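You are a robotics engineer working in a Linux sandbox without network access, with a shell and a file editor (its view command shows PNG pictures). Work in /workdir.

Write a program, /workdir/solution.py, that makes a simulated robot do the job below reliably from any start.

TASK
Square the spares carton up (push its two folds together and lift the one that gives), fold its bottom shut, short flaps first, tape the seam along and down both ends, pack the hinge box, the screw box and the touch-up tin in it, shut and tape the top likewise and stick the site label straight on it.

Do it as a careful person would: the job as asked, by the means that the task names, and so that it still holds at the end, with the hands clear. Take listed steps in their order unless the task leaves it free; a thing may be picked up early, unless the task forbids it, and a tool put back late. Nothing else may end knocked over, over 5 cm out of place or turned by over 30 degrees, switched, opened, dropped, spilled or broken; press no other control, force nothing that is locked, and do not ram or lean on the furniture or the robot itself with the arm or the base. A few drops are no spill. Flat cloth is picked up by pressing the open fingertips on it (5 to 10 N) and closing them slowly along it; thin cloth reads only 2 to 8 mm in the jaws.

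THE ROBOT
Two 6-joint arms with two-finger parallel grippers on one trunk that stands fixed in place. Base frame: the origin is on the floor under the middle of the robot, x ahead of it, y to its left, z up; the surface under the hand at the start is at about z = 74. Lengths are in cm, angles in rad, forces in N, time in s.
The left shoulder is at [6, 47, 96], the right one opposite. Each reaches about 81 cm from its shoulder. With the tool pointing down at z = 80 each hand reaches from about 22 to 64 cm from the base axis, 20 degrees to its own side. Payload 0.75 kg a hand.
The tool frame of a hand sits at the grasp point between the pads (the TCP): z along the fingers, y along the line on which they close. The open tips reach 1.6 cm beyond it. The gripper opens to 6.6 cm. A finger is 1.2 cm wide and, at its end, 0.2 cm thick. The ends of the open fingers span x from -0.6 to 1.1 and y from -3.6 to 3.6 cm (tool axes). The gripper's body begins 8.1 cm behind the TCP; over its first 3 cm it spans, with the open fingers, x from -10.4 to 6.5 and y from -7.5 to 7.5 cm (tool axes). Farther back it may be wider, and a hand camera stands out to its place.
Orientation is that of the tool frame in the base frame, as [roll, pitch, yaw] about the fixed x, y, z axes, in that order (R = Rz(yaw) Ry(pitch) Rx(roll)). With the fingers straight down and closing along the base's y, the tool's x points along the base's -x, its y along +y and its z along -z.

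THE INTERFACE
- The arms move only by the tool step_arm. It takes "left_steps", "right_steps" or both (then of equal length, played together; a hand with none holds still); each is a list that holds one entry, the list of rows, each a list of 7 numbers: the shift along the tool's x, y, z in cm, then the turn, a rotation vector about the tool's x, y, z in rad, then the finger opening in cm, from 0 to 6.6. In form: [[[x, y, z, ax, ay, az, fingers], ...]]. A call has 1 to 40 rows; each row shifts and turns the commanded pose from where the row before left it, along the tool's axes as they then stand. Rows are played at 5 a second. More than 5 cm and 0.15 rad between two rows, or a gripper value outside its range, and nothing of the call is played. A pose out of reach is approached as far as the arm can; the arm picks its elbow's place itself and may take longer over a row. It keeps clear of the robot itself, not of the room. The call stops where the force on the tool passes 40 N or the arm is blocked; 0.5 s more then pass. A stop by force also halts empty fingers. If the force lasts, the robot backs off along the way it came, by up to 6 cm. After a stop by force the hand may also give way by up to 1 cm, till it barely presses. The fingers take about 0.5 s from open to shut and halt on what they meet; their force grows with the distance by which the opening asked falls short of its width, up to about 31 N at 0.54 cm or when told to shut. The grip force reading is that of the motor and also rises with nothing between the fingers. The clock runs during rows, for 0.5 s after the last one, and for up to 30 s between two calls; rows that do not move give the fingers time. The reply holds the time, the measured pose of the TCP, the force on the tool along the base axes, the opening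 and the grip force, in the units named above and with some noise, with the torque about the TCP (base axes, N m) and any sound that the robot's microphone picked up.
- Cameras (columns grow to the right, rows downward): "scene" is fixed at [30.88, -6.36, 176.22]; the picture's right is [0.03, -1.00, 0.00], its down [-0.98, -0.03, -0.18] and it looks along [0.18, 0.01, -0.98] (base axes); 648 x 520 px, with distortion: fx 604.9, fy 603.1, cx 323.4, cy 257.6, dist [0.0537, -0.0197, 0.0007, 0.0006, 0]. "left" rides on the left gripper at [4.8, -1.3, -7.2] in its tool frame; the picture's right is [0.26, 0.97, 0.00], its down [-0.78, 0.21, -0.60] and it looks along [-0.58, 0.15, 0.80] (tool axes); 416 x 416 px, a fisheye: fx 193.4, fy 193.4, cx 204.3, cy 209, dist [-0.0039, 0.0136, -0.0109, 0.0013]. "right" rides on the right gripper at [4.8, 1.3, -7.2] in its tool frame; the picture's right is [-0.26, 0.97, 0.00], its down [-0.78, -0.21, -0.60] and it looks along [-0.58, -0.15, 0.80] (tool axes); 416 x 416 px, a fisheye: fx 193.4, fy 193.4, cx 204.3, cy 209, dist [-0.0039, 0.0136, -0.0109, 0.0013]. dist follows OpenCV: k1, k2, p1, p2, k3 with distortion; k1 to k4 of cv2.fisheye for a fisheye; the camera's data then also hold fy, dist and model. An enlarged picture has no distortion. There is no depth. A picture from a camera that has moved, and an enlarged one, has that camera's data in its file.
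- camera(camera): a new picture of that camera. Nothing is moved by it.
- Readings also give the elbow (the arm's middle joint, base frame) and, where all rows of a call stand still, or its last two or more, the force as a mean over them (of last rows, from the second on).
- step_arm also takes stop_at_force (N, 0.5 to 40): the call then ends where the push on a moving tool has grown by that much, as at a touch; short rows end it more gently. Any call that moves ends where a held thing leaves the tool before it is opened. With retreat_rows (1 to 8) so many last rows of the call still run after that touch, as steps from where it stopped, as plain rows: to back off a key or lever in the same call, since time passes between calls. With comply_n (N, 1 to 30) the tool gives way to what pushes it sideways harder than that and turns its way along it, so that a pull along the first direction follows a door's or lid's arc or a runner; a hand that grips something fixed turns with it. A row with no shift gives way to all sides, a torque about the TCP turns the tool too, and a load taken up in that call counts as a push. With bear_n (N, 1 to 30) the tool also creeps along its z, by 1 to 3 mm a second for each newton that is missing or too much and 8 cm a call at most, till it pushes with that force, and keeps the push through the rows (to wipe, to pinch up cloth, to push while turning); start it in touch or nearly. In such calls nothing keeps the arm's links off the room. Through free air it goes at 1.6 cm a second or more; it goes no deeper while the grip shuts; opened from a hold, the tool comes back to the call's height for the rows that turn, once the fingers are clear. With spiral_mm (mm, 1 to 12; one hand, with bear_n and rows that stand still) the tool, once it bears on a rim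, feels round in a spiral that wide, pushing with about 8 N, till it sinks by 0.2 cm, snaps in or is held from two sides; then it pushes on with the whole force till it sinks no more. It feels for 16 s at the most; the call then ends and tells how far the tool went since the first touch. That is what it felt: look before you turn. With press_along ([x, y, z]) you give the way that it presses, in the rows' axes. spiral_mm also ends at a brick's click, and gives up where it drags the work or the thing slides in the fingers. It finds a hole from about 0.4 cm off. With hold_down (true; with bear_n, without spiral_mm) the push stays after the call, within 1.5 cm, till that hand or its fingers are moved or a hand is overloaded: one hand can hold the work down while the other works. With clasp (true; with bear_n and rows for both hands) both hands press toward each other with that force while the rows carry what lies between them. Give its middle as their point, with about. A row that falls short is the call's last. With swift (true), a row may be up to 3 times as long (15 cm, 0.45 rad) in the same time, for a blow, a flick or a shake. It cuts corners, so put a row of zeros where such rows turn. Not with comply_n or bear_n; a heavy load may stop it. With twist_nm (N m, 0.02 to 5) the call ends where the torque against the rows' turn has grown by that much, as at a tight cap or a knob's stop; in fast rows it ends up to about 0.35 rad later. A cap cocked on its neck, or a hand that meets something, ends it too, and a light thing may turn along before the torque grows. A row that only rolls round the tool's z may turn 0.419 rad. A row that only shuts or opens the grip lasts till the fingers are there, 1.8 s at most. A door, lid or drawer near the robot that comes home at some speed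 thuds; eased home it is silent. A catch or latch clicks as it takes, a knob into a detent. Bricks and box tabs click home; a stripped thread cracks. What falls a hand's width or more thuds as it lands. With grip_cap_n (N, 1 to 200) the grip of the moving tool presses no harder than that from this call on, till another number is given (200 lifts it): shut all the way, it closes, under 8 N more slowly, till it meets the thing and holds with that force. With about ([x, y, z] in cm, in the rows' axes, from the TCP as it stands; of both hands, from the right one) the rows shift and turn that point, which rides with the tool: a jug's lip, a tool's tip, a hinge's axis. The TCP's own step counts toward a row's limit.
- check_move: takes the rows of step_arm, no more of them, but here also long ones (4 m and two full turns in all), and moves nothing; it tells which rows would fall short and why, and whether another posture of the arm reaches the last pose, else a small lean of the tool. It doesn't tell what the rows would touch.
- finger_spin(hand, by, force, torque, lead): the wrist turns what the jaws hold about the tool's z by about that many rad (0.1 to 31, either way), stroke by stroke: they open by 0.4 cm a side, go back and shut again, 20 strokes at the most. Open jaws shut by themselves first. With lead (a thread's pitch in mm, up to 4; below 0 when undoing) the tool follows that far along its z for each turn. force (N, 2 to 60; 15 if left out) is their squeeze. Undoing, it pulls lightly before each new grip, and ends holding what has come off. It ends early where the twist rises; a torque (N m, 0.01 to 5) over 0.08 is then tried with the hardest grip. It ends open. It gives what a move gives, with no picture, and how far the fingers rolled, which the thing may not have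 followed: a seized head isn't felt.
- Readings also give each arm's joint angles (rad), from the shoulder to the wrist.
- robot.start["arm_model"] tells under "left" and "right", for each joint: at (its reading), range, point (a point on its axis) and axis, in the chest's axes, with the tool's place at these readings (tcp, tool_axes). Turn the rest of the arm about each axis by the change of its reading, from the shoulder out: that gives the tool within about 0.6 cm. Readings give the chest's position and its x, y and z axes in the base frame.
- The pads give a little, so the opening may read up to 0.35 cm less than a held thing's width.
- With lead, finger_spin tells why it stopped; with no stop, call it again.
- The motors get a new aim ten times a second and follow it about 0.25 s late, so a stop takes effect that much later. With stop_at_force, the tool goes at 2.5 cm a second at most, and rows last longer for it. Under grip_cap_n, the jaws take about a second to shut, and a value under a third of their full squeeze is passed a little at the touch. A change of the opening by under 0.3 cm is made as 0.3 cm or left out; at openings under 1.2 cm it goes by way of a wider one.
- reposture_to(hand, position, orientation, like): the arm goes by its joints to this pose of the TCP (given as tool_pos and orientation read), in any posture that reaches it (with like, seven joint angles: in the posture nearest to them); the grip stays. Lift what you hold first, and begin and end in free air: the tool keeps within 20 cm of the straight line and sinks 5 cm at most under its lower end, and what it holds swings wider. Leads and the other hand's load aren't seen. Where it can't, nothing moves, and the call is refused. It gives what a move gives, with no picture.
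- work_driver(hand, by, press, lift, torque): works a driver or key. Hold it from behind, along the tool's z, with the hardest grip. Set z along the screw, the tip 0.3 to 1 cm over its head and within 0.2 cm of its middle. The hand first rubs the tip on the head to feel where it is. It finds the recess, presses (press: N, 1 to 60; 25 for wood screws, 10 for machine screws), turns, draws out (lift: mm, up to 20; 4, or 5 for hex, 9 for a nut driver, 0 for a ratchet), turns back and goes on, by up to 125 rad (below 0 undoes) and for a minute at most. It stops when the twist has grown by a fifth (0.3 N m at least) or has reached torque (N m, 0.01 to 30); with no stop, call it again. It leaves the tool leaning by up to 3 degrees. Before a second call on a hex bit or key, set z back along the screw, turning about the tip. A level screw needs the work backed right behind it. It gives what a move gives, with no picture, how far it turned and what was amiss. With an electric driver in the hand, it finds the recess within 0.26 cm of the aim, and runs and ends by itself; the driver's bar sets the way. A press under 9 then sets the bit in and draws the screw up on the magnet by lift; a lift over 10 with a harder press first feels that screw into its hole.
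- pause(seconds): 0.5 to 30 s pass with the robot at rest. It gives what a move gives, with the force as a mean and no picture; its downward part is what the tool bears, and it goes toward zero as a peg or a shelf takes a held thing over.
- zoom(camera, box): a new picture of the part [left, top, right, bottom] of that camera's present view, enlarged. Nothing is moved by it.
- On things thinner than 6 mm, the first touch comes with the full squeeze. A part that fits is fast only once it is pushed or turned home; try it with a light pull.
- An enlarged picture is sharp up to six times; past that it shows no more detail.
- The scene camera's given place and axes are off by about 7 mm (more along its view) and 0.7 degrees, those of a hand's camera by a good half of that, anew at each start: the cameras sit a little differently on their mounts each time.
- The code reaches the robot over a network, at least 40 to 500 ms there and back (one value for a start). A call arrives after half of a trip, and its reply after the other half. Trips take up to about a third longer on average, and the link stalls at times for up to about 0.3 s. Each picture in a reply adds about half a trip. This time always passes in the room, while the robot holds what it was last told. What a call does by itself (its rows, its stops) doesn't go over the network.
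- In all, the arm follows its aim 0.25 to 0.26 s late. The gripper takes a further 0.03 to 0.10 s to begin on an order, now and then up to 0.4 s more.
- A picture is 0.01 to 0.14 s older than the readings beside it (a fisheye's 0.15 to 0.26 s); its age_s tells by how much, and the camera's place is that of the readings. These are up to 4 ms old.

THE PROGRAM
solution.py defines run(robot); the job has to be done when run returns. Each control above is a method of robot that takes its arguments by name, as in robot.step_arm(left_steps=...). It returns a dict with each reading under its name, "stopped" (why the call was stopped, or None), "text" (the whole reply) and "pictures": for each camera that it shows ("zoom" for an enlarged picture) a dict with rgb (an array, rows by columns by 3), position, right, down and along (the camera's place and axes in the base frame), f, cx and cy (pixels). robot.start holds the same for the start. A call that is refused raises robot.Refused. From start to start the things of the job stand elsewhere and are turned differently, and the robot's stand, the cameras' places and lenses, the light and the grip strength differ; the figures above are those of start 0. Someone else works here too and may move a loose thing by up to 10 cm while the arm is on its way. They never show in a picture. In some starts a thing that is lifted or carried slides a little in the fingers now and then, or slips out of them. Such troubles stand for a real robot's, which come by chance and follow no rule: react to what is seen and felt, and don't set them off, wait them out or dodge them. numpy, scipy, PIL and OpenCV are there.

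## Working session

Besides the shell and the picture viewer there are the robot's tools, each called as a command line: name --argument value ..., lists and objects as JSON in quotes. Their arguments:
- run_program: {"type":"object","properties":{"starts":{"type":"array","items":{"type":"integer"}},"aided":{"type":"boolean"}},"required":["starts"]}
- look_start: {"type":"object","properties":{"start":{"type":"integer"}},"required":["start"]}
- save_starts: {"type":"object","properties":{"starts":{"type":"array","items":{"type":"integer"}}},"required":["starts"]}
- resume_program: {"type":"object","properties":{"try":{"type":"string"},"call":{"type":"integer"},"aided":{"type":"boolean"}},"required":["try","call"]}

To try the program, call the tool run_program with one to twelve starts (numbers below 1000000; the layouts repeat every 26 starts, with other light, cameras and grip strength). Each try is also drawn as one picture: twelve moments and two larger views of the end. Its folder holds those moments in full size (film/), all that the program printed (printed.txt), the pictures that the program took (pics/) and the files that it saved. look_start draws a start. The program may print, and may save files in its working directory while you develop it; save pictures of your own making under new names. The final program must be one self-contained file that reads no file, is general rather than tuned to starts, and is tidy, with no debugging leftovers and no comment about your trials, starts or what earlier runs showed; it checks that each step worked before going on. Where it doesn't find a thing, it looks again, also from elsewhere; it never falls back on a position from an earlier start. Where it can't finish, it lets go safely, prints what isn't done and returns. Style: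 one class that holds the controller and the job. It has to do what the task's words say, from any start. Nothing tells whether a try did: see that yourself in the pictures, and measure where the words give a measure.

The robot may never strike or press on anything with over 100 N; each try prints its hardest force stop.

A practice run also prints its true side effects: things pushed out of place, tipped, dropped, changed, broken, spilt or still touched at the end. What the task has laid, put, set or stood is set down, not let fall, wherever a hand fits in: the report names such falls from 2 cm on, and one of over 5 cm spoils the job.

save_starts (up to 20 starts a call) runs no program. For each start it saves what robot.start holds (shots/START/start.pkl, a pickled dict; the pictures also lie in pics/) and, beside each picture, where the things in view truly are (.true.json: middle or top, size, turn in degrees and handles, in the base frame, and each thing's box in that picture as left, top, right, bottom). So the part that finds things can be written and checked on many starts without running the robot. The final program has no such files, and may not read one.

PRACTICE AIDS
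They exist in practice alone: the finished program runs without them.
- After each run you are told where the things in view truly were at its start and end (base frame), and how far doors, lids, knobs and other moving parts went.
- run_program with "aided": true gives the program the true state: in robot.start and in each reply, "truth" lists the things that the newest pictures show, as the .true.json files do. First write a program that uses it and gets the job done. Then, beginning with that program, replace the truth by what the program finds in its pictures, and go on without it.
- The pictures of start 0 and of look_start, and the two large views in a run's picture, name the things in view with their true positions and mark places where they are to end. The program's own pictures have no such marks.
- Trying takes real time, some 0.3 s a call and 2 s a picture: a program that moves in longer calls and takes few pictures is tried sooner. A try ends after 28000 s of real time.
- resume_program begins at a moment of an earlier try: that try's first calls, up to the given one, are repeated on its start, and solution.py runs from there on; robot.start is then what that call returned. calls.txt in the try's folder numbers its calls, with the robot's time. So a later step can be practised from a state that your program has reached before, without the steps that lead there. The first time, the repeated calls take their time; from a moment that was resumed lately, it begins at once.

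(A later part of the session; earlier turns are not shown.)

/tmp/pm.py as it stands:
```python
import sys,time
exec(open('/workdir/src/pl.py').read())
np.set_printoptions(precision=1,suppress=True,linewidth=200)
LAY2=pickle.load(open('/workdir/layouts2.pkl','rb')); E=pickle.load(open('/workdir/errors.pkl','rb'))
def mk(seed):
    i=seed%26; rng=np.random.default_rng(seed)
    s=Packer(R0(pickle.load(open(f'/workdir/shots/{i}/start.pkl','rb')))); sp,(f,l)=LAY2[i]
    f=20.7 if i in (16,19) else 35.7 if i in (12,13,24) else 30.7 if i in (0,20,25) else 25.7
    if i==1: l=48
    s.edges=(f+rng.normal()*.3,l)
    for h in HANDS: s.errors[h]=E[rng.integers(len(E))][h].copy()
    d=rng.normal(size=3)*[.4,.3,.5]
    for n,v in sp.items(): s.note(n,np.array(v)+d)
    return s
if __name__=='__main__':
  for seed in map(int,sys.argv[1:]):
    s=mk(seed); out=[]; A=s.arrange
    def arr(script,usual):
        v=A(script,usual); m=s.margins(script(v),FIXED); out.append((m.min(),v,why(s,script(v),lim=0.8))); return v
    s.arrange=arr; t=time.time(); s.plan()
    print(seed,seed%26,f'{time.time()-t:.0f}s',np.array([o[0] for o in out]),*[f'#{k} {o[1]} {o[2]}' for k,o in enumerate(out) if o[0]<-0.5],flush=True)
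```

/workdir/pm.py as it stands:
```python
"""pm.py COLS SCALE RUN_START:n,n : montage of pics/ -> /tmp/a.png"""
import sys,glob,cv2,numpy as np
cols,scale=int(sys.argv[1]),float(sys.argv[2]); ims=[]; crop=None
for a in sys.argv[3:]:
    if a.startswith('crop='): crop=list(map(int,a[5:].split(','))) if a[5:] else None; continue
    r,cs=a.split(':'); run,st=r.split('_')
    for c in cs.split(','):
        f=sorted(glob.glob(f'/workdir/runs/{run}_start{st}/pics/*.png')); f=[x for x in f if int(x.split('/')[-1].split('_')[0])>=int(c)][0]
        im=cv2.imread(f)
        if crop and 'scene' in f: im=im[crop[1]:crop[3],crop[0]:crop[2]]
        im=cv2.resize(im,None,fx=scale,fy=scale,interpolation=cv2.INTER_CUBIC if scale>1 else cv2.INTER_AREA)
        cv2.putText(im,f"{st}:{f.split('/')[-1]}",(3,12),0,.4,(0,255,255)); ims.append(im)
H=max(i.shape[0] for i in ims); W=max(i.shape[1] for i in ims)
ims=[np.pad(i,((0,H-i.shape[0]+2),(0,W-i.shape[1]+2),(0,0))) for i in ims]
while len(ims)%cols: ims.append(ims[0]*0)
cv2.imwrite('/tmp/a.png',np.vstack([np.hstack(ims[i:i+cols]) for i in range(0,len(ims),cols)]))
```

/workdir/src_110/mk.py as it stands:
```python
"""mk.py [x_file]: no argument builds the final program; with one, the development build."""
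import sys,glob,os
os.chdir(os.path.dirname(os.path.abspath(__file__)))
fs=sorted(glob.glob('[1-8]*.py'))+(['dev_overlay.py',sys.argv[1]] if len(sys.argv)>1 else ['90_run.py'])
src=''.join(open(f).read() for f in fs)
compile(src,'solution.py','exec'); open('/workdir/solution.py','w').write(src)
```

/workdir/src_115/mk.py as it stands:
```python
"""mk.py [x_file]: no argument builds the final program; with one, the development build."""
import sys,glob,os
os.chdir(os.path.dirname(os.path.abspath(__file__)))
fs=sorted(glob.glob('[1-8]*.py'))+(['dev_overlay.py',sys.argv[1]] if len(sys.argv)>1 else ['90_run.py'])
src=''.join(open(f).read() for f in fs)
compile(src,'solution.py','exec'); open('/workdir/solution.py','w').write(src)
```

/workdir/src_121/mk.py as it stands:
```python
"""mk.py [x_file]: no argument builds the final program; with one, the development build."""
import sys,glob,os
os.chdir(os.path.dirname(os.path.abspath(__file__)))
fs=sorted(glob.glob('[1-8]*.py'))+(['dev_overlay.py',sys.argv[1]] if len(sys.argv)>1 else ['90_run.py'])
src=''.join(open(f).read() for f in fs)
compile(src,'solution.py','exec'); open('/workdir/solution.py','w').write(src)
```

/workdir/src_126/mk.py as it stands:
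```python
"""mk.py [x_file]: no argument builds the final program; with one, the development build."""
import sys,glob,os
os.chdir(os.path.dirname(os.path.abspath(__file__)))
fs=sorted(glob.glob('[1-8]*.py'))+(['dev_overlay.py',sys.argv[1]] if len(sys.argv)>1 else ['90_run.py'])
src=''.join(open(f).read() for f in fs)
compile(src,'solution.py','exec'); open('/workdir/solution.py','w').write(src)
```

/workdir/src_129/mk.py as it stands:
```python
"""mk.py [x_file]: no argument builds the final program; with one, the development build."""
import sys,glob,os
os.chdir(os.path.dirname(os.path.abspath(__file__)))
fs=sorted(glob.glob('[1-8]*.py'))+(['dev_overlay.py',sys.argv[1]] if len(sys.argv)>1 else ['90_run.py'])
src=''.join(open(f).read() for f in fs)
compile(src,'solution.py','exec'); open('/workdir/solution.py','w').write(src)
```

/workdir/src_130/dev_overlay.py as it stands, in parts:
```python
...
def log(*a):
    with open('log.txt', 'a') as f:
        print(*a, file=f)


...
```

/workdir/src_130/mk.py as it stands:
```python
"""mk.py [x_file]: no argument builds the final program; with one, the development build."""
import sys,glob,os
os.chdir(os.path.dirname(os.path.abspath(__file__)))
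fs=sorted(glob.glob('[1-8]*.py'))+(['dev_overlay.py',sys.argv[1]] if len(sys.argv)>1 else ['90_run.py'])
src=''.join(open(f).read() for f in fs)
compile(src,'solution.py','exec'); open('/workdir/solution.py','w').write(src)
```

View /workdir/runs/139_start484923/film.png

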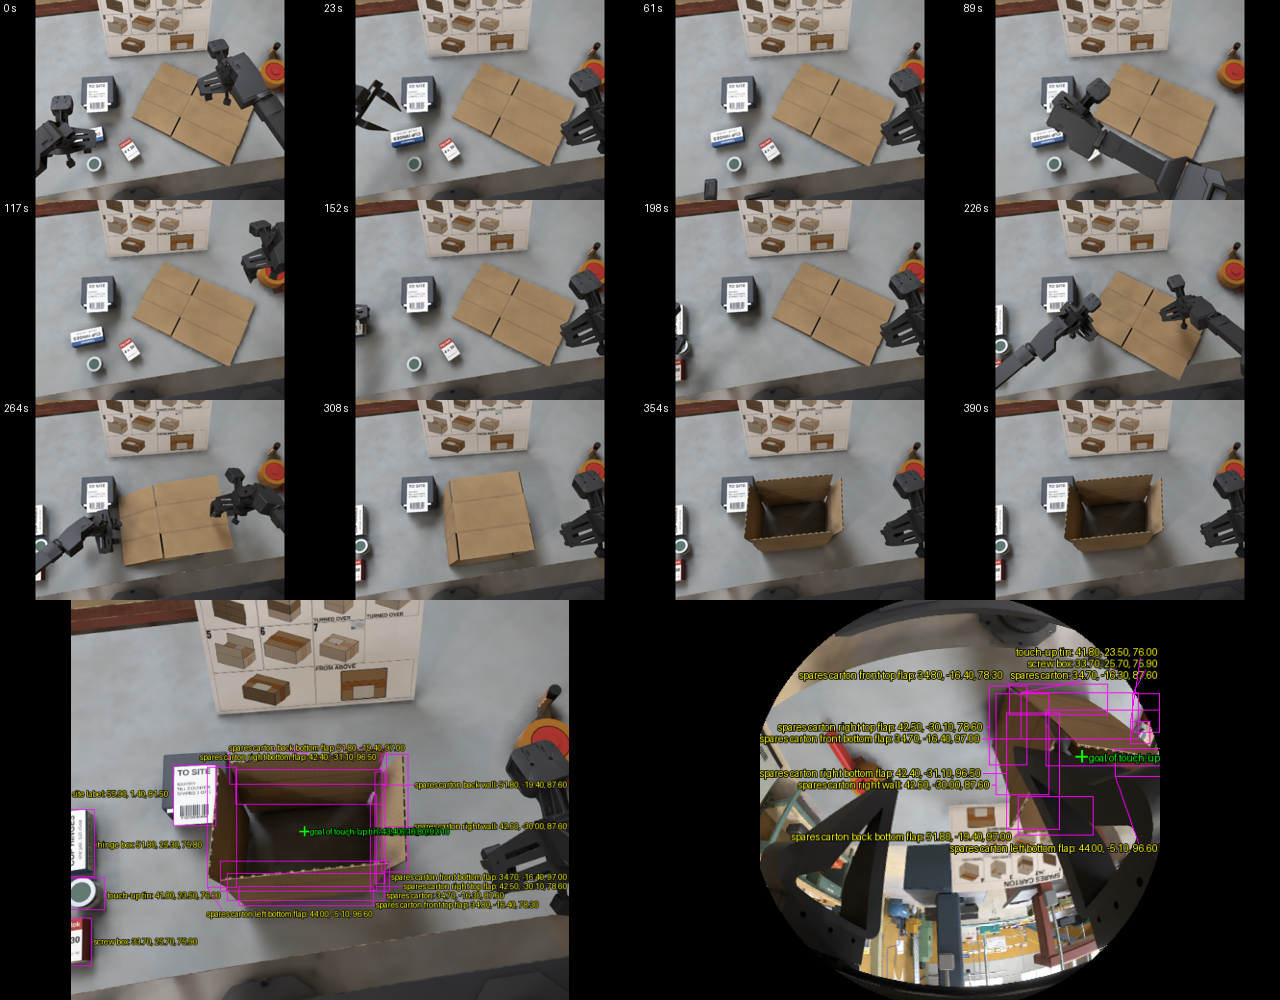

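```bash
cd /workdir; sed -n 128,172p runs/139_start484923/calls.txt | awk '{printf "%s:%s:%s ", $1,$2,substr($4,1,3)}'; ls runs/139_start484923/; python3 pm.py 3 0.62 139_484923:164,165,167,168,171,172,175,176,177; cd src; grep -n "^def standing_up" -A32 25_scripts.py; grep -n "^def carrying" -A22 25_scripts.py; grep -n "^def gripping" -A16 25_scripts.py; cat 45_planning.py
```

```text
128:266.2:ste 129:268.2:ste 130:270.8:ste 131:272.3:ste 132:274.5:ste 133:277.9:ste 134:281.5:ste 135:283.6:ste 136:288.2:ste 137:290.1:ste 138:290.2:cam 139:290.5:cam 140:297.7:ste 141:297.8:cam 142:298.0:cam 143:301.6:ste 144:307.4:ste 145:307.5:cam 146:307.6:cam 147:314.4:ste 148:318.5:ste 149:318.6:cam 150:318.8:cam 151:319.0:cam 152:321.2:ste 153:322.9:ste 154:324.4:ste 155:332.6:ste 156:333.4:ste 157:334.9:ste 158:336.3:ste 159:339.8:ste 160:341.3:ste 161:343.7:ste 162:343.9:cam 163:344.1:cam 164:347.2:ste 165:348.6:ste 166:350.0:ste 167:351.3:ste 168:352.7:ste 169:353.9:ste 170:354.1:cam 171:354.2:cam 172:355.8:ste calls.txt
film
film.png
pics
printed.txt
solution.py
170:def standing_up(spot, turn, end, lean=PINCH):
171-    """Pinches the short bottom flaps of the lying carton and stands it on its top flaps; turn is where it turns (x, y, lift)."""
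172-    def hands(hand, rim, angle, out=6, lean=lean):
173-        return pinching(flap(rim, FLAP_OF[hand], angle, 93), 2.5 * SIDE[hand], out, -lean * SIDE[hand], SIDE[hand])
174-
175-    def first(hand, away):
176-        place = app(flap(lying(spot), FLAP_OF[hand], 0, spot[3]), [2.5 * SIDE[hand], 0, 6])
177-        return back(pose(place, hands(hand, square, 0)[:3, :3]), away) @ pose(R=Ry(2.5 * away))
178-
179-    def turned(angle):
180-        x, y, yaw = np.array([turn[0], turn[1], end[2] - 90]) + max(0, 1 - angle / 45) * (middle - [turn[0], turn[1], end[2] - 90])
181-        height = TABLE + 2 + 13.7 * sin(angle) + 8.9 * cos(angle) + turn[2] * sin(angle)
182-        return pose([x, y, height], Rz(yaw) @ Ry(angle)) @ pose(-5.1 * X, np.column_stack([Y, -Z, -X]))
183-
184-    middle = np.r_[app(lying(spot), -5.1 * Z)[:2], spot[2]]
185-    square, down = lying([*middle, 90]), placed(end, RIM['inverted'] + 0.1)
186-    way = [turned(angle) for angle in range(10, 90, 10)] + [blend(turned(90), shifted(down, 1.2 * Z), t) for t in np.linspace(0, 1, 4)]
187-    swept = np.vstack([hull(rim, 8.6, -18.8, corner) for rim in way for corner in (77, 90)])
188-    return [dict(left=first('left', 6), jaws={'left': 3.5}, free=True), dict(right=first('right', 6), jaws={'right': 3.5}, free=True),
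189-            dict(both(first, 0), speed=6),
190-            dict(jaws=opened(0), wait=3, grip_cap_n=200, holding=HANDS),
191-            dict(both(lambda hand, rim: hands(hand, rim, -10), turned(0)), speed=5),
192-            dict(both(lambda hand, rim: hands(hand, rim, -20), *way), speed=10, passes=swept, sway=np.linspace(0, 6, len(swept)).clip(max=2)),
193-            dict(both(lambda hand, angle: hands(hand, down, angle), -20, -5), speed=4, rests=footprint(end)),
194-            dict(jaws=opened(4), wait=3),
195-            dict(both(lambda hand, out: hands(hand, down, -5, out, 22), 11.5))]
196-
197-
198-def gripping(spot):
199-    """What the hands have to do to stand the carton up from this spot, wherever it is to be turned."""
200-    steps = standing_up(np.r_[spot[:3], 76], (37, spot[1] / 2, 0), (38, spot[1] / 2, 90))
201-    return [*steps[:5], {hand: steps[5][hand][:4] for hand in HANDS}]
202-
229:def carrying(state, start, end, splay=0, lean=35):
230-    """Moves the carton by its upright long flaps, which are first bent outward by the splay. Leaning more, the left hand reaches farther."""
231-    def hands(hand, spot, up=0.0, away=0, angle=0):
232-        return back(pinching(flap(placed(spot, RIM[state] + up), 2 + (hand == 'left'), angle), 4, 6.5, lean if hand == 'left' else 10), away)
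233-    way, bottom = np.linspace(start[:3], end[:3], 5), TABLE - RIM[state]
234-    return [dict(left=hands('left', start, 0, 6), jaws={'left': 4}, free=True), dict(right=hands('right', start, 0, 6), jaws={'right': 4}, free=True),
235-            dict(both(hands, start), speed=8),
236-            dict(jaws=opened(0), wait=3, grip_cap_n=200, holding=HANDS),
237-            dict(both(lambda hand, angle: hands(hand, start, angle=angle), -splay, 0), speed=8),
238-            dict(both(lambda hand, spot: hands(hand, spot, 1.2), *way), speed=10,
239-                 passes=np.vstack([hull(placed(spot, RIM[state]), 8.6, bottom) for spot in way[1:]])),
240-            dict(both(lambda hand, spot: hands(hand, spot, 0.1), end), speed=4, rests=footprint(end)),
241-            dict(jaws=opened(3.5), wait=3),
242-            dict(both(lambda hand, away: hands(hand, end, 0, away), 6))]
243-
244-
245-def tucking(rim):
246-    """The right hand holds both short flaps down, one with a fingertip and one with the other finger's back, while the left folds a long flap over them."""
247-    def pinch(angle):
248-        return pinching(flap(rim, 3, angle), 9.5, 6.3, 65)
249-
250-    def pressing(angle, up=0, across=-2, lean=12):
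251-        point = app(flap(pose(), 0, angle), [across, -0.2, 7]) + up * Z
198:def gripping(spot):
199-    """What the hands have to do to stand the carton up from this spot, wherever it is to be turned."""
200-    steps = standing_up(np.r_[spot[:3], 76], (37, spot[1] / 2, 0), (38, spot[1] / 2, 90))
201-    return [*steps[:5], {hand: steps[5][hand][:4] for hand in HANDS}]
202-
203-
204-def squaring(spot, aside):
205-    """All that is done to the carton where it lies, and a centimetre's play for the left hand, which works at full stretch."""
206-    aside = max(0, aside)
207-    return [dict(left=at_fold(spot, 'left', 12.6, -0.5, 20), free=True), *squeezing(spot, 1), *levering(spot),
208-            *raising(np.r_[spot, 35], aside), *shoving(beside(spot, aside + 0.01), spot), *gripping(spot)]
209-
210-
211-def creasing(state, spot):
212-    """Bends both short flaps in so far that they stay nearly shut; it takes the pads' grip to keep the tube from shearing."""
213-    def hands(hand, angle):
214-        side, pitch = SIDE[hand], np.interp(angle, (70, 115), (0, 19))

    # ------------------------------------------------------------ planning

    def trace(self, script):
        """Follows a script on paper: the postures for its free steps, what each pose has to spare (cm) and the balls that it sweeps."""
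        postures, spares, swept = {}, [], []
        for hand in HANDS:
            runs, jaw, load = [], self.jaw[hand], self.load[hand]
            for number, step in enumerate(script):
                jaw, poses = step.get('jaws', {}).get(hand, jaw), step.get(hand, [])
                for T in [poses] if isinstance(poses, np.ndarray) else poses:
                    load = step.get('load', load)
                    if step.get('free') or not runs:
                        runs.append((number, []))
                    runs[-1][1].append((inv(footing(hand, self.errors[hand])) @ T, jaw, load))
            for number, run in runs:
                qs, spare = self.chain(hand, [T for T, _, _ in run], 0)
                if min(spare) < 1:
                    qs, spare = max((qs, spare), self.chain(hand, [T for T, _, _ in run], 1), key=lambda option: np.minimum(option[1], 1).sum())
                postures[number] = qs[0]
                for room, q, (_, jaw, load) in zip(spare, qs, run):
                    swept.append(self.balls(hand, q, jaw, load))
                    spares.append(min(room, strength(hand, q, load['weight']), gap(swept[-1][:HAND_BALLS], STAND['plate']) + 0.9))
        swept += [np.insert(step['passes'], 3, step.get('sway', 0), axis=1) for step in script if 'passes' in step]
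        return postures, spares, swept

    def chain(self, hand, poses, flipped):
        qs, spare = [ik(hand, poses[0], flipped)[0]], []
        for T in poses:
            q, reach = ik_near(hand, T, qs[-1])
            qs.append(q)
            bend = (q[4] - np.array([0, self.errors[hand][4]])) * (-1 if flipped else 1)
            wrist = min(np.interp(bend.min(), (-2, 0.07, 0.14, 0.27, 2), (-40, 0.6, 1.3, 2, 40)), 2.5 * (math.pi - abs(q[3] - qs[-2][3])))
            spare.append(min(reach + 0.3, 25 * self.room(hand, q), wrist))
        return qs[1:], spare

    def margins(self, script, names):
        """All that a script has to spare: in reach, which weighs most, from these obstacles and on the table's top."""
        _, spares, swept = self.trace(script)
        starts, balls = np.cumsum([0] + [len(b) for b in swept[:-1]]), np.vstack(swept)
        clear = np.min([gaps(balls, obstacle) for name, obstacle in (self.obstacles | self.planned).items() if name in names], axis=0)
        support = [step['rests'][:, 0].min() - self.edges[0] + 3.5 for step in script if 'rests' in step]
        return np.r_[np.minimum(spares, 4 * np.array(spares) - 4.4), np.minimum.reduceat(clear, starts), support]

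    def arrange(self, script, usual):
        """The values (x, y, yaw, ...) near the usual ones that leave the script most room."""
        def values(x):
            return np.array(usual) + (x - 10) * np.array([2, 2, 4, 2, 2, 2])[:len(x)]

        def shortfalls(x):
            return np.r_[np.maximum(0, 2 - self.margins(script(values(x)), FIXED)) ** 1.5, 0.1 * (x - 10)]
        results = []
        for first in ((0, 0), (-2, -2), (0, -3), (-1, 2), (0, 4)):
            results.append(least_squares(shortfalls, 10 + np.pad(first, (0, len(usual) - 2)), diff_step=0.003, x_scale=0.1,
                                         xtol=0.003, ftol=0.02, max_nfev=12))
            if results[-1].fun.max() < 2.5:
                break
        return values(min(results, key=lambda result: result.cost).x)

    def choose(self, script, options, names):
        """The first of the options that leaves the script room enough, else the one that leaves most; and that room."""
        best = (math.inf,)
        for option in options:
            margins = self.margins(script(*option), names)
            if margins.min() > 0.8:
                return option, margins.min()
            best = min(best, ((np.maximum(0, 1.5 - margins) ** 6).sum(), option, margins.min()), key=lambda entry: entry[0])
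        return best[1:]

    def best(self, script, options, names=('plate', 'label', 'leaflet')):
        return script(*self.choose(script, options, names)[0])

    def play(self, script, first=0, last=None):
        """Carries out a script, or this part of it."""
        postures, spares, _ = self.trace(script)
        if min(spares, default=1) < 0.6:
            raise RuntimeError('the work is out of reach')
        shifts = dict.fromkeys(HANDS, 0 * Z)
        for number, step in list(enumerate(script))[first:last]:
            hand = 'left' if 'left' in step else 'right'
            self.load[hand] = step.get('load', self.load[hand])
            if step.get('free'):
                jaw = step.get('jaws', self.jaw)[hand]
                if jaw != self.jaw[hand] or np.abs(postures[number] - self.q[hand]) @ SWEEP > 5:
                    self.travel(hand, postures[number], jaw)
            else:
                self.move(**{key: [shifted(T, shifts[key]) for T in np.reshape(value, (-1, 4, 4))] if key in HANDS else value
                             for key, value in step.items() if key not in REMARKS})
            self.settle(*step.get('settle', ()))
            for hand in step.get('feel', ()):
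                shifts[hand] = (self.tool(hand) - self.aim(hand))[2, 3] * Z
                if shifts[hand][2] > 0.4:
                    raise RuntimeError(f'the {hand} hand did not come down to the table')
            if any(not 0.05 < self.width(hand) < 0.9 for hand in step.get('holding', ())):
                raise RuntimeError('a flap is not in the jaws')
```

View /tmp/a.png

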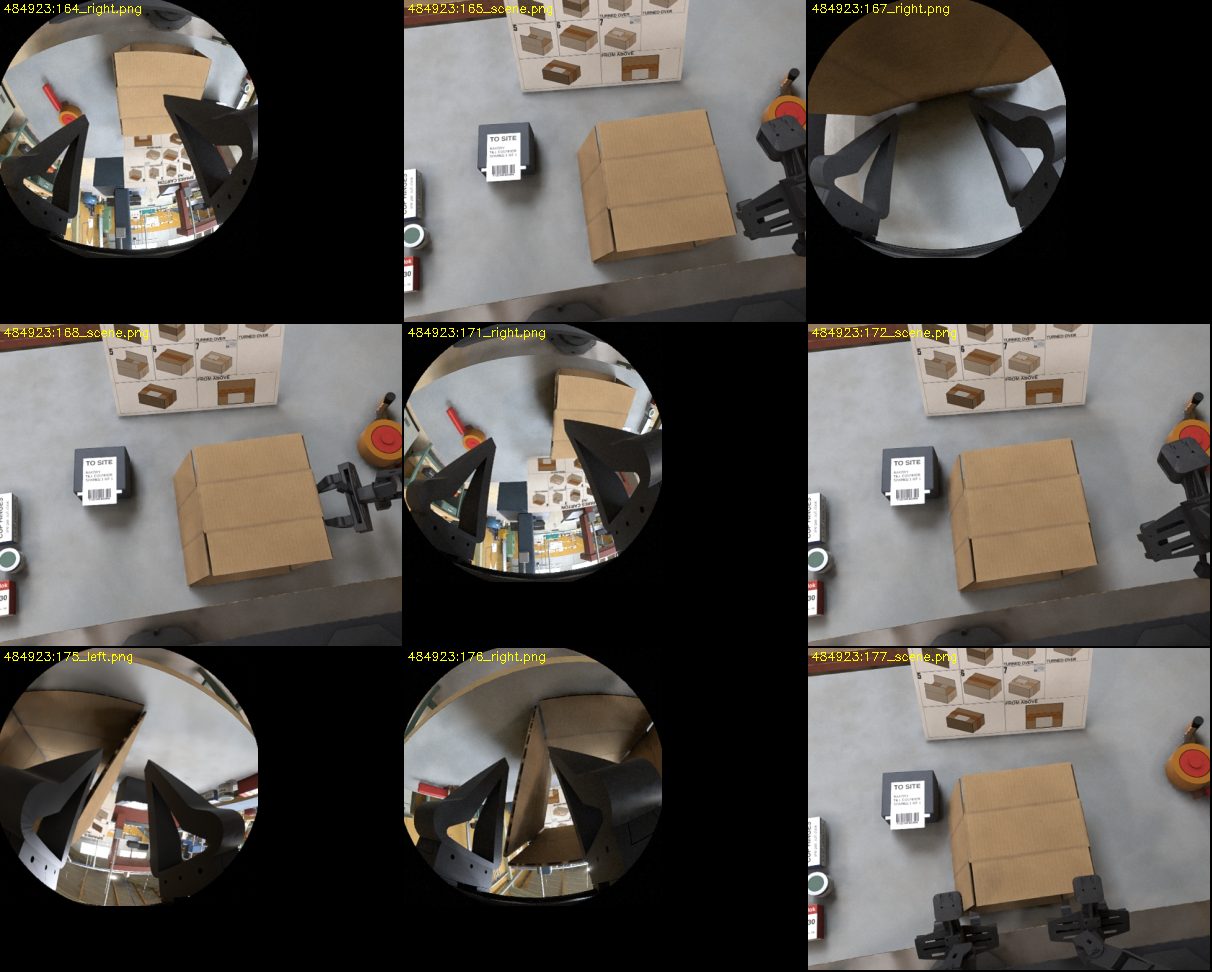

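```bash
cd /workdir/src; cat > x_peek.py <<'E'

def run(robot):
    r = robot.start
    log({k: v for k, v in r.items() if k not in ('pictures', 'text', 'truth')})
    for c in ('scene', 'left', 'right'):
        r = robot.camera(camera=c)
        if c != 'left':
            for t in r['truth']: log({k: v for k, v in t.items() if k in ('name', 'centre', 'yaw', 'tilt', 'foot_top_z', 'top')})


STATE, FIRST, LAST = None, 0, 3
E
python3 mk.py x_peek.py
```

```text
(no output)
```

resume_program --try "139_start484923" --call 155 --aided true

```text
start 484923: the program ran to its end; ended at 333 s after 3 calls; force stops 1, the hardest at 46 N; side effects: site carton left bottom is still touched; site carton right bottom is still touched; picture: runs/140_start484923/film.png
truly, at the start (base frame, cm): hinge box middle [42.7, 7.1, 75.8], turned 93.0 degrees; spares carton inside top [48.6, -24.8, 82.8], turned -126.0 degrees; screw box middle [35.7, -7.7, 75.9], turned -65.0 degrees; touch-up tin middle [32.4, 5.1, 76.0], turned 14.0 degrees; site label middle [55.9, 1.4, 81.5], turned -95.0 degrees; spares carton back wall middle [42.2, -41.1, 75.2], turned to 178.0 degrees (shut 90.0, open 0.0); spares carton back top flap middle [49.8, -46.6, 75.2], turned to 0.0 degrees (shut 90.0, open 0.0); spares carton back bottom flap middle [34.6, -35.6, 75.2], turned to 0.0 degrees (shut 90.0, open 0.0); spares carton right bottom flap middle [32.8, -38.6, 74.5], turned to -0.0 degrees (shut 90.0, open 0.0); spares carton left wall middle [54.3, -24.5, 74.9], turned to 2.0 degrees (shut 90.0, open 0.0); spares carton front top flap middle [59.8, -32.9, 74.2], turned to 0.0 degrees (shut 90.0, open 0.0); spares carton front bottom flap middle [44.6, -21.9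, 74.2], turned to 0.0 degrees (shut 90.0, open 0.0); spares carton left top flap middle [61.5, -29.9, 74.9], turned to 0.0 degrees (shut 90.0, open 0.0); spares carton left bottom flap middle [47.0, -19.2, 74.9], turned to 0.0 degrees (shut 90.0, open 0.0); label feeder middle [58.5, 1.2, 77.7], turned -95.0 degrees; red tape gun middle [53.3, -69.6, 76.9], turned 9.0 degrees
truly, at the end (base frame, cm): spares carton middle [30.3, -16.7, 86.1], turned -91.0 degrees; hinge box middle [51.8, 25.3, 75.8], turned -1.0 degrees; spares carton inside top [36.5, -16.8, 93.6], turned -91.0 degrees; screw box middle [33.7, 25.7, 75.9], turned -91.0 degrees; touch-up tin middle [41.8, 23.5, 76.0], turned 14.0 degrees; site label middle [55.9, 1.4, 81.5], turned -95.0 degrees; spares carton right bottom flap middle [34.8, -30.4, 97.3], turned to -26.9 degrees (shut 90.0, open 0.0); spares carton left bottom flap middle [35.1, -2.5, 97.5], turned to -21.5 degrees (shut 90.0, open 0.0); spares carton right wall middle [38.0, -28.5, 89.4], turned to 93.8 degrees (shut 90.0, open 0.0); spares carton left wall middle [38.5, -4.1, 89.5], turned to 93.8 degrees (shut 90.0, open 0.0); spares carton front bottom flap middle [26.6, -16.7, 94.7], turned to 0.1 degrees (shut 90.0, open 0.0); spares carton back bottom flap middle [42.6, -15.9, 101.5], turned to 0.0 degrees (shut 90.0, open 0.0); spares carton right top flap middle [41.5, -28.8, 81.1], turned to -4.0 degrees (shut 90.0, open 0.0); spares carton left top flap middle [42.0, -4.2, 81.2], turned to 1.4 degrees (shut 90.0, open 0.0); spares carton back wall middle [46.2, -15.9, 92.8], turned to 86.2 degrees (shut 90.0, open 0.0); spares carton front top flap middle [34.5, -16.7, 77.8], turned to 9.5 degrees (shut 90.0, open 0.0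)
truly, parts that move: spares carton back wall turns from 90 (shut) to 0 (open) degrees: 178 at the start, 45 to 178 on the way, 86.2 at the end; spares carton back top flap turns from 90 (shut) to 0 (open) degrees: 0 at the start, -17 to 0.4 on the way, -17 at the end; spares carton back bottom flap turns from 90 (shut) to 0 (open) degrees: 0 at the start, 0 to 0 on the way, 0 at the end; spares carton right bottom flap turns from 90 (shut) to 0 (open) degrees: -0 at the start, -26.9 to 0.8 on the way, -26.9 at the end; spares carton left wall turns from 90 (shut) to 0 (open) degrees: 2 at the start, 2 to 135 on the way, 93.8 at the end; spares carton front top flap turns from 90 (shut) to 0 (open) degrees: 0 at the start, 0 to 9.5 on the way, 9.5 at the end; spares carton front bottom flap turns from 90 (shut) to 0 (open) degrees: 0 at the start, 0 to 0.1 on the way, 0.1 at the end; spares carton left top flap turns from 90 (shut) to 0 (open) degrees: 0 at the start, 0 to 1.4 on the way, 1.4 at the end
```

```bash
cd /workdir; head -3 runs/140_start484923/log.txt | cut -c1-1200; ls runs/140_start484923/pics | grep png; grep -A3 "#### 1 plan" runs/1[12]?_start*/log.txt | grep -i "crease" | grep -E "start(23|49|75|153|[0-9]*)" | head -0; for d in runs/*_start*; do n=${d##*start}; [ $((n%26)) = 23 ] && echo $d; done
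```

```text
{'stopped': 'stopped in row 38 (right hand): the force on the tool passed its limit at 46 N (the readings are from after the stop); the commanded pose is now the measured one', 'time': 332.6, 'left_tool_pos': [31.8, -2.27, 99.6], 'left_orientation': [-2.576, -0.487, 2.852], 'left_force': [6.4, -4.6, 8.5], 'left_torque': [0.37, -0.59, -0.12], 'left_gripper_width': 0.27, 'left_grasp_force': 25.0, 'left_joint angles': [0.848, 0.764, 0.0, 0.775, 0.728, 1.646, 0.742], 'left_elbow': [22.59, 28.21, 113.5], 'right_tool_pos': [32.38, -31.04, 97.88], 'right_orientation': [2.622, -0.52, -2.852], 'right_force': [4.1, 2.1, 6.3], 'right_torque': [-0.01, -0.21, 0.17], 'right_gripper_width': 0.39, 'right_grasp_force': 25.0, 'right_joint angles': [0.234, 0.168, 0.0, 1.803, 0.496, 1.702, 0.012], 'right_elbow': [16.59, -44.49, 124.6], "left joints allow a turn about the tool's z of": [3.665, -2.269], "right joints allow a turn about the tool's z of": [2.967, -2.967], 'chest position': [-0.03, 0.04, 96.0], 'chest axes': [[1.0, 0.0, 0.0002], [0.0, 1.0, -0.0002], [-0.0002, 0.0002, 1.0]], 'stops so far': '1, the hardest at 46 N', 'stopped in row 38 (right hand)': 'the force on the tool passed its limit a
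{'name': 'spares carton', 'centre': [30.3, -16.7, 86.1], 'yaw': -91.0, 'tilt': 67, 'foot_top_z': [81.3, 90.9]}
{'name': 'hinge box', 'centre': [51.8, 25.3, 75.8], 'yaw': -1.0, 'tilt': 0, 'foot_top_z': [74.0, 77.6]}
188_scene.png
189_left.png
190_right.png
runs/059_start49
runs/092_start49
runs/093_start49
runs/095_start49
runs/097_start75
runs/098_start75
runs/099_start75
runs/115_start153
runs/126_start43989
runs/139_start484923
runs/140_start484923
```

```bash
cd /workdir; python3 pm.py 3 0.9 140_484923:188,189,190; grep -h -A2 "^== 2 " runs/126_start43989/log.txt runs/115_start153/log.txt | cut -c1-700; sed -n '/#### 4 stand_up/,/#### 5/p' runs/126_start43989/log.txt | cut -c1-260
```

```text
== 2 call 52 t 121
(np.float64(25.5), np.float64(30.5)) {('shut', 'inverted'): array([ 38., -11., 148.]), ('shut', 'upright'): array([ 40.7 , -11.63, 145.53]), 'square': array([ 43.23, -17.22,   0.05,   7.87]), ('crease', 'inverted'): array([ 38.17,  -4.82,  88.79,  33.46, -15.35,   0.56]), 'flip': array([ 36.14, -10.2 , 164.48]), ('crease', 'upright'): array([39.16, -1.86, 90.22])}
#### 2 make_room t=121 cpu=14 mem=219
--
== 2 call 52 t 136
(np.float64(25.25), np.float64(30.5)) {('shut', 'inverted'): array([ 38., -11., 148.]), ('shut', 'upright'): array([ 41.96, -11.5 , 146.05]), 'square': array([ 43.22, -17.32,   0.59,   8.08]), ('crease', 'inverted'): array([ 37.27,  -5.45,  87.73,  33.2 , -15.18,   0.37]), 'flip': array([ 36.09,  -9.79, 164.68]), ('crease', 'upright'): array([38.94, -2.42, 90.21])}
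#### 2 make_room t=136 cpu=17 mem=219
#### 4 stand_up t=314 cpu=23 mem=219
[157] stand_up:1912 R p[ 42.  -45.7  82.2] e[0.2 0.4 0.2] F[ 1. -1.  2.] w6.0
  find lying  share [1.] [ 43.2 -27.2   0.   73.9] true [ 43.  -27.8  -1.   73.6]
[160] stand_up:1912 R p[ 41.9 -36.4  82.1] e[ 0.1 -0.2  0.1] F[-6.  2.  1.] w6.0
[161] review:1896 R p[ 31.2 -41.7 111.1] e[-0.  -0.  -0.1] F[-0.  0. -3.] w6.0
  find lying  share [0.95] [ 43.2 -17.2  -0.1  73.9] true [ 43.1 -17.8  -1.   73.5]
[164] stand_up:1915 L p[28.7 -6.5 83.7] e[ 0.8  0.  -0.2] F[-1.  1.  2.] w3.5
[165] stand_up:1915 R p[ 28.  -30.9  83.9] e[ 0.2 -0.   0.1] F[-1.  1.  3.] w3.48
  find lying  share [0.87] [ 43.1 -17.3  -0.3  75.4] true [ 43.1 -17.8  -1.   73.5]
[169] transform:1886 L p[32.4 -6.5 80.2] e[-0.2  0.2 -0. ] F[-1.  8.  2.] w3.5 R p[ 32.7 -30.9  80.2] e[0.2 0.2 0.1] F[-2. -2.  4.] w3.48
[170] transform:1886 L p[32.4 -6.4 80.2] e[-0.1  0.3  0. ] F[-2.  9.  3.] w0.22 R p[ 32.7 -30.8  80.2] e[0.2 0.3 0.1] F[-2. -0.  2.] w0.24
[171] transform:1886 L p[32.  -6.5 82.4] e[-0.6 -0.   0. ] F[  2. -10.  -3.] w0.22 R p[ 32.7 -32.6  82.8] e[0.1 0.3 0.3] F[ 2.  4. -5.] w0.24
[172] transform:1886 L p[35.1  9.3 99.4] e[-0.7 -0.1  0.1] F[  9. -10.  -0.] w0.24 R p[ 35.2 -18.8  99.2] e[-0.3  0.4 -0.2] F[-6. -0. -2.] w0.24
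[173] transform:1886 L p[35.4  7.8 98.5] e[-0.5 -0.   0. ] F[-10.   6.  -1.] w0.22 R p[ 35.5 -17.5  98.2] e[ 0.1  0.1 -0.3] F[-7. -5. -2.] w0.24
[174] transform:1886 L p[35.5  7.8 98.3] e[-0.4 -0.  -0.2] F[ 4. -4.  2.] w4.02 R p[ 35.5 -17.5  98.2] e[ 0.   0.1 -0.3] F[-5. -3. -0.] w4.04
[175] transform:1886 L p[ 35.5   8.5 104. ] e[-0.4  0.2 -0. ] F[ 6. -6.  2.] w4.02 R p[ 35.4 -18.  103.9] e[-0.1  0.1 -0.1] F[8. 6. 2.] w4.04
[176] transform:1888 L p[ 30.9  41.8 110.8] e[-0.4  0.3 -0.2] F[ 5. -1.  5.] w4.02
[177] transform:1888 R p[ 31.2 -41.6 111. ] e[ 0.   0.  -0.2] F[4. 1. 3.] w4.04
  identify inverted [('lying', np.float64(0.12)), ('lying', np.float64(0.46)), ('inverted', np.float64(0.79)), ('inverted', np.float64(0.78)), ('lying', np.float64(0.1)), ('lying', np.float64(0.31)), ('lying', np.float64(0.11)), ('lying', np.float64(0.28))] [3
       T bbf=0 fbf=0 lbf=-4 rbf=-7 rtf=-0 lw=86 rw=86 | inside [38.4, -5.3, 92.1] y-87.0 tNone | spares [29.8, -5.8, 87.6] y-87.0 t90
== 5 call 179 t 367
#### 5 fold_shorts t=367 cpu=27 mem=219
```

View /tmp/a.png

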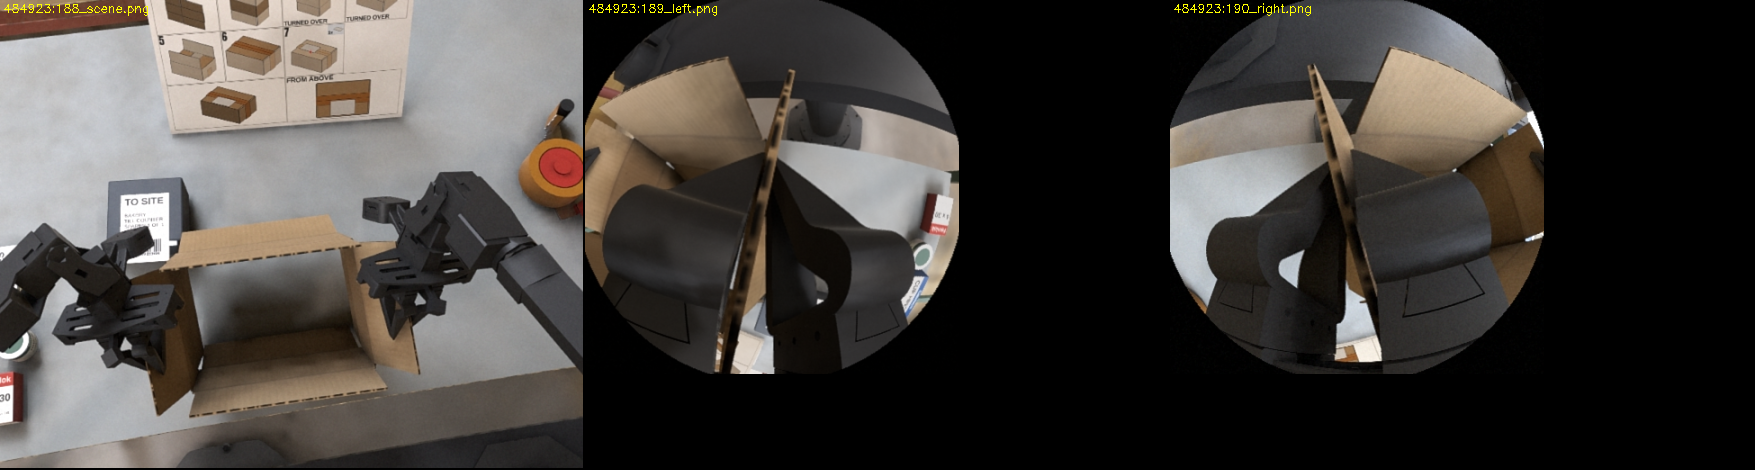

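```bash
cd /workdir; python3 pm.py 4 0.6 139_509840:63,67,70,73,85,88,115,119,130,133,147,161; sed -n 48,104p runs/139_start509840/calls.txt | awk '{printf "%s:%s:%s ", $1,$2,substr($4,1,3)}'
```

```text
48:105.2:ste 49:105.3:cam 50:105.4:cam 51:119.3:ste 52:120.5:ste 53:120.5:cam 54:124.7:ste 55:124.7:cam 56:124.8:cam 57:129.2:ste 58:130.3:ste 59:130.4:cam 60:131.2:ste 61:132.9:ste 62:133.7:ste 63:134.9:ste 64:136.2:ste 65:140.0:ste 66:141.4:ste 67:142.5:ste 68:142.6:cam 69:142.7:cam 70:147.1:ste 71:148.2:ste 72:148.3:cam 73:149.1:ste 74:152.4:ste 75:155.3:ste 76:156.9:ste 77:161.0:ste 78:162.3:ste 79:163.5:ste 80:164.8:ste 81:166.5:ste 82:166.6:cam 83:168.7:ste 84:169.8:ste 85:169.9:cam 86:170.7:ste 87:173.1:ste 88:176.0:ste 89:177.6:ste 90:179.8:ste 91:181.2:ste 92:182.4:ste 93:183.8:ste 94:185.3:ste 95:185.4:cam 96:191.2:ste 97:192.4:ste 98:192.4:cam 99:193.2:ste 100:195.5:ste 101:196.3:ste 102:197.4:ste 103:198.8:ste 104:202.6:ste 
```

View /tmp/a.png

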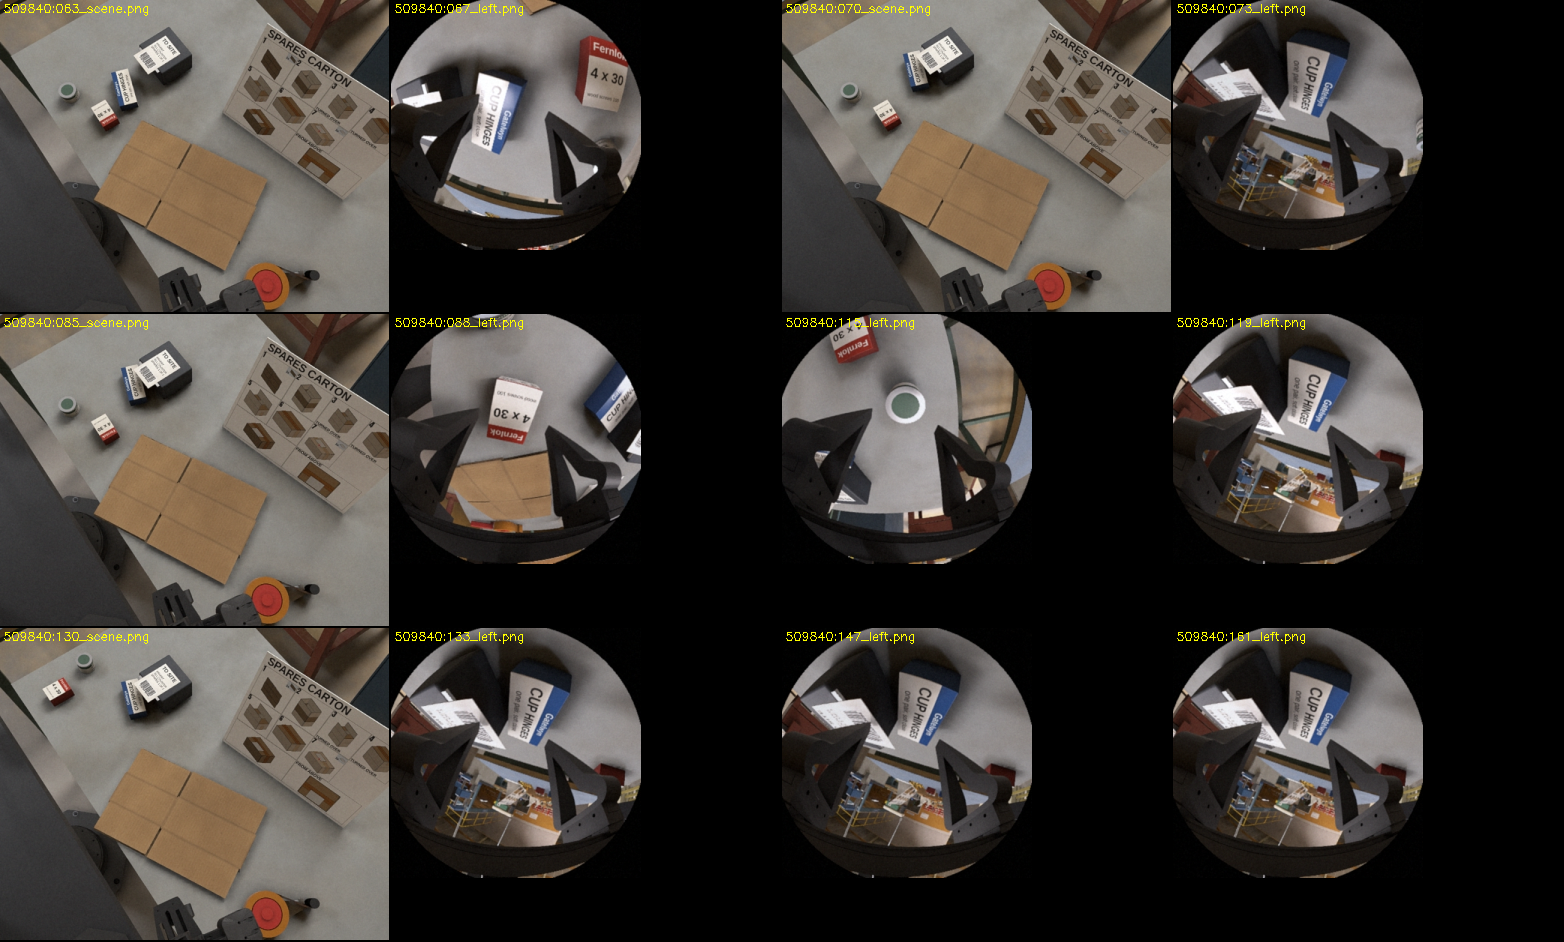

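```bash
cd /workdir; ls runs/139_start200302/pics | grep png | tail -40 | head -18 | tr '\n' ' '; sed -n 225,276p runs/139_start200302/calls.txt | awk '{printf "%s:%s:%s ", $1,$2,substr($4,1,3)}'; python3 pm.py 4 0.6 139_200302:270,275,280,283,285,287,290,298
```

```text
221_right.png 222_scene.png 256_right.png 257_scene.png 268_right.png 269_scene.png 270_scene.png 272_right.png 274_right.png 276_right.png 283_right.png 284_scene.png 285_scene.png 287_right.png 289_right.png 291_right.png 298_right.png 299_scene.png 225:479.2:ste 226:479.4:cam 227:479.6:cam 228:485.1:ste 229:486.6:rep 230:492.2:ste 231:493.1:ste 232:494.4:ste 233:495.9:ste 234:500.2:ste 235:501.7:ste 236:508.8:ste 237:509.0:cam 238:509.2:cam 239:509.9:cam 240:512.3:ste 241:512.5:cam 242:514.7:ste 243:514.9:cam 244:517.8:ste 245:517.9:cam 246:519.5:ste 247:521.8:ste 248:523.3:ste 249:524.6:ste 250:526.1:ste 251:528.6:ste 252:528.8:cam 253:529.1:cam 254:529.7:cam 255:532.1:ste 256:532.3:cam 257:534.5:ste 258:534.6:cam 259:537.5:ste 260:537.7:cam 261:539.2:ste 262:540.5:ste 263:542.0:ste 264:543.3:ste 265:544.8:ste 266:547.3:ste 267:547.5:cam 268:547.8:cam 269:548.4:cam 270:550.8:ste 271:551.0:cam 272:553.2:ste 273:553.4:cam 274:556.3:ste 275:556.5:cam 276:558.0:ste 
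```

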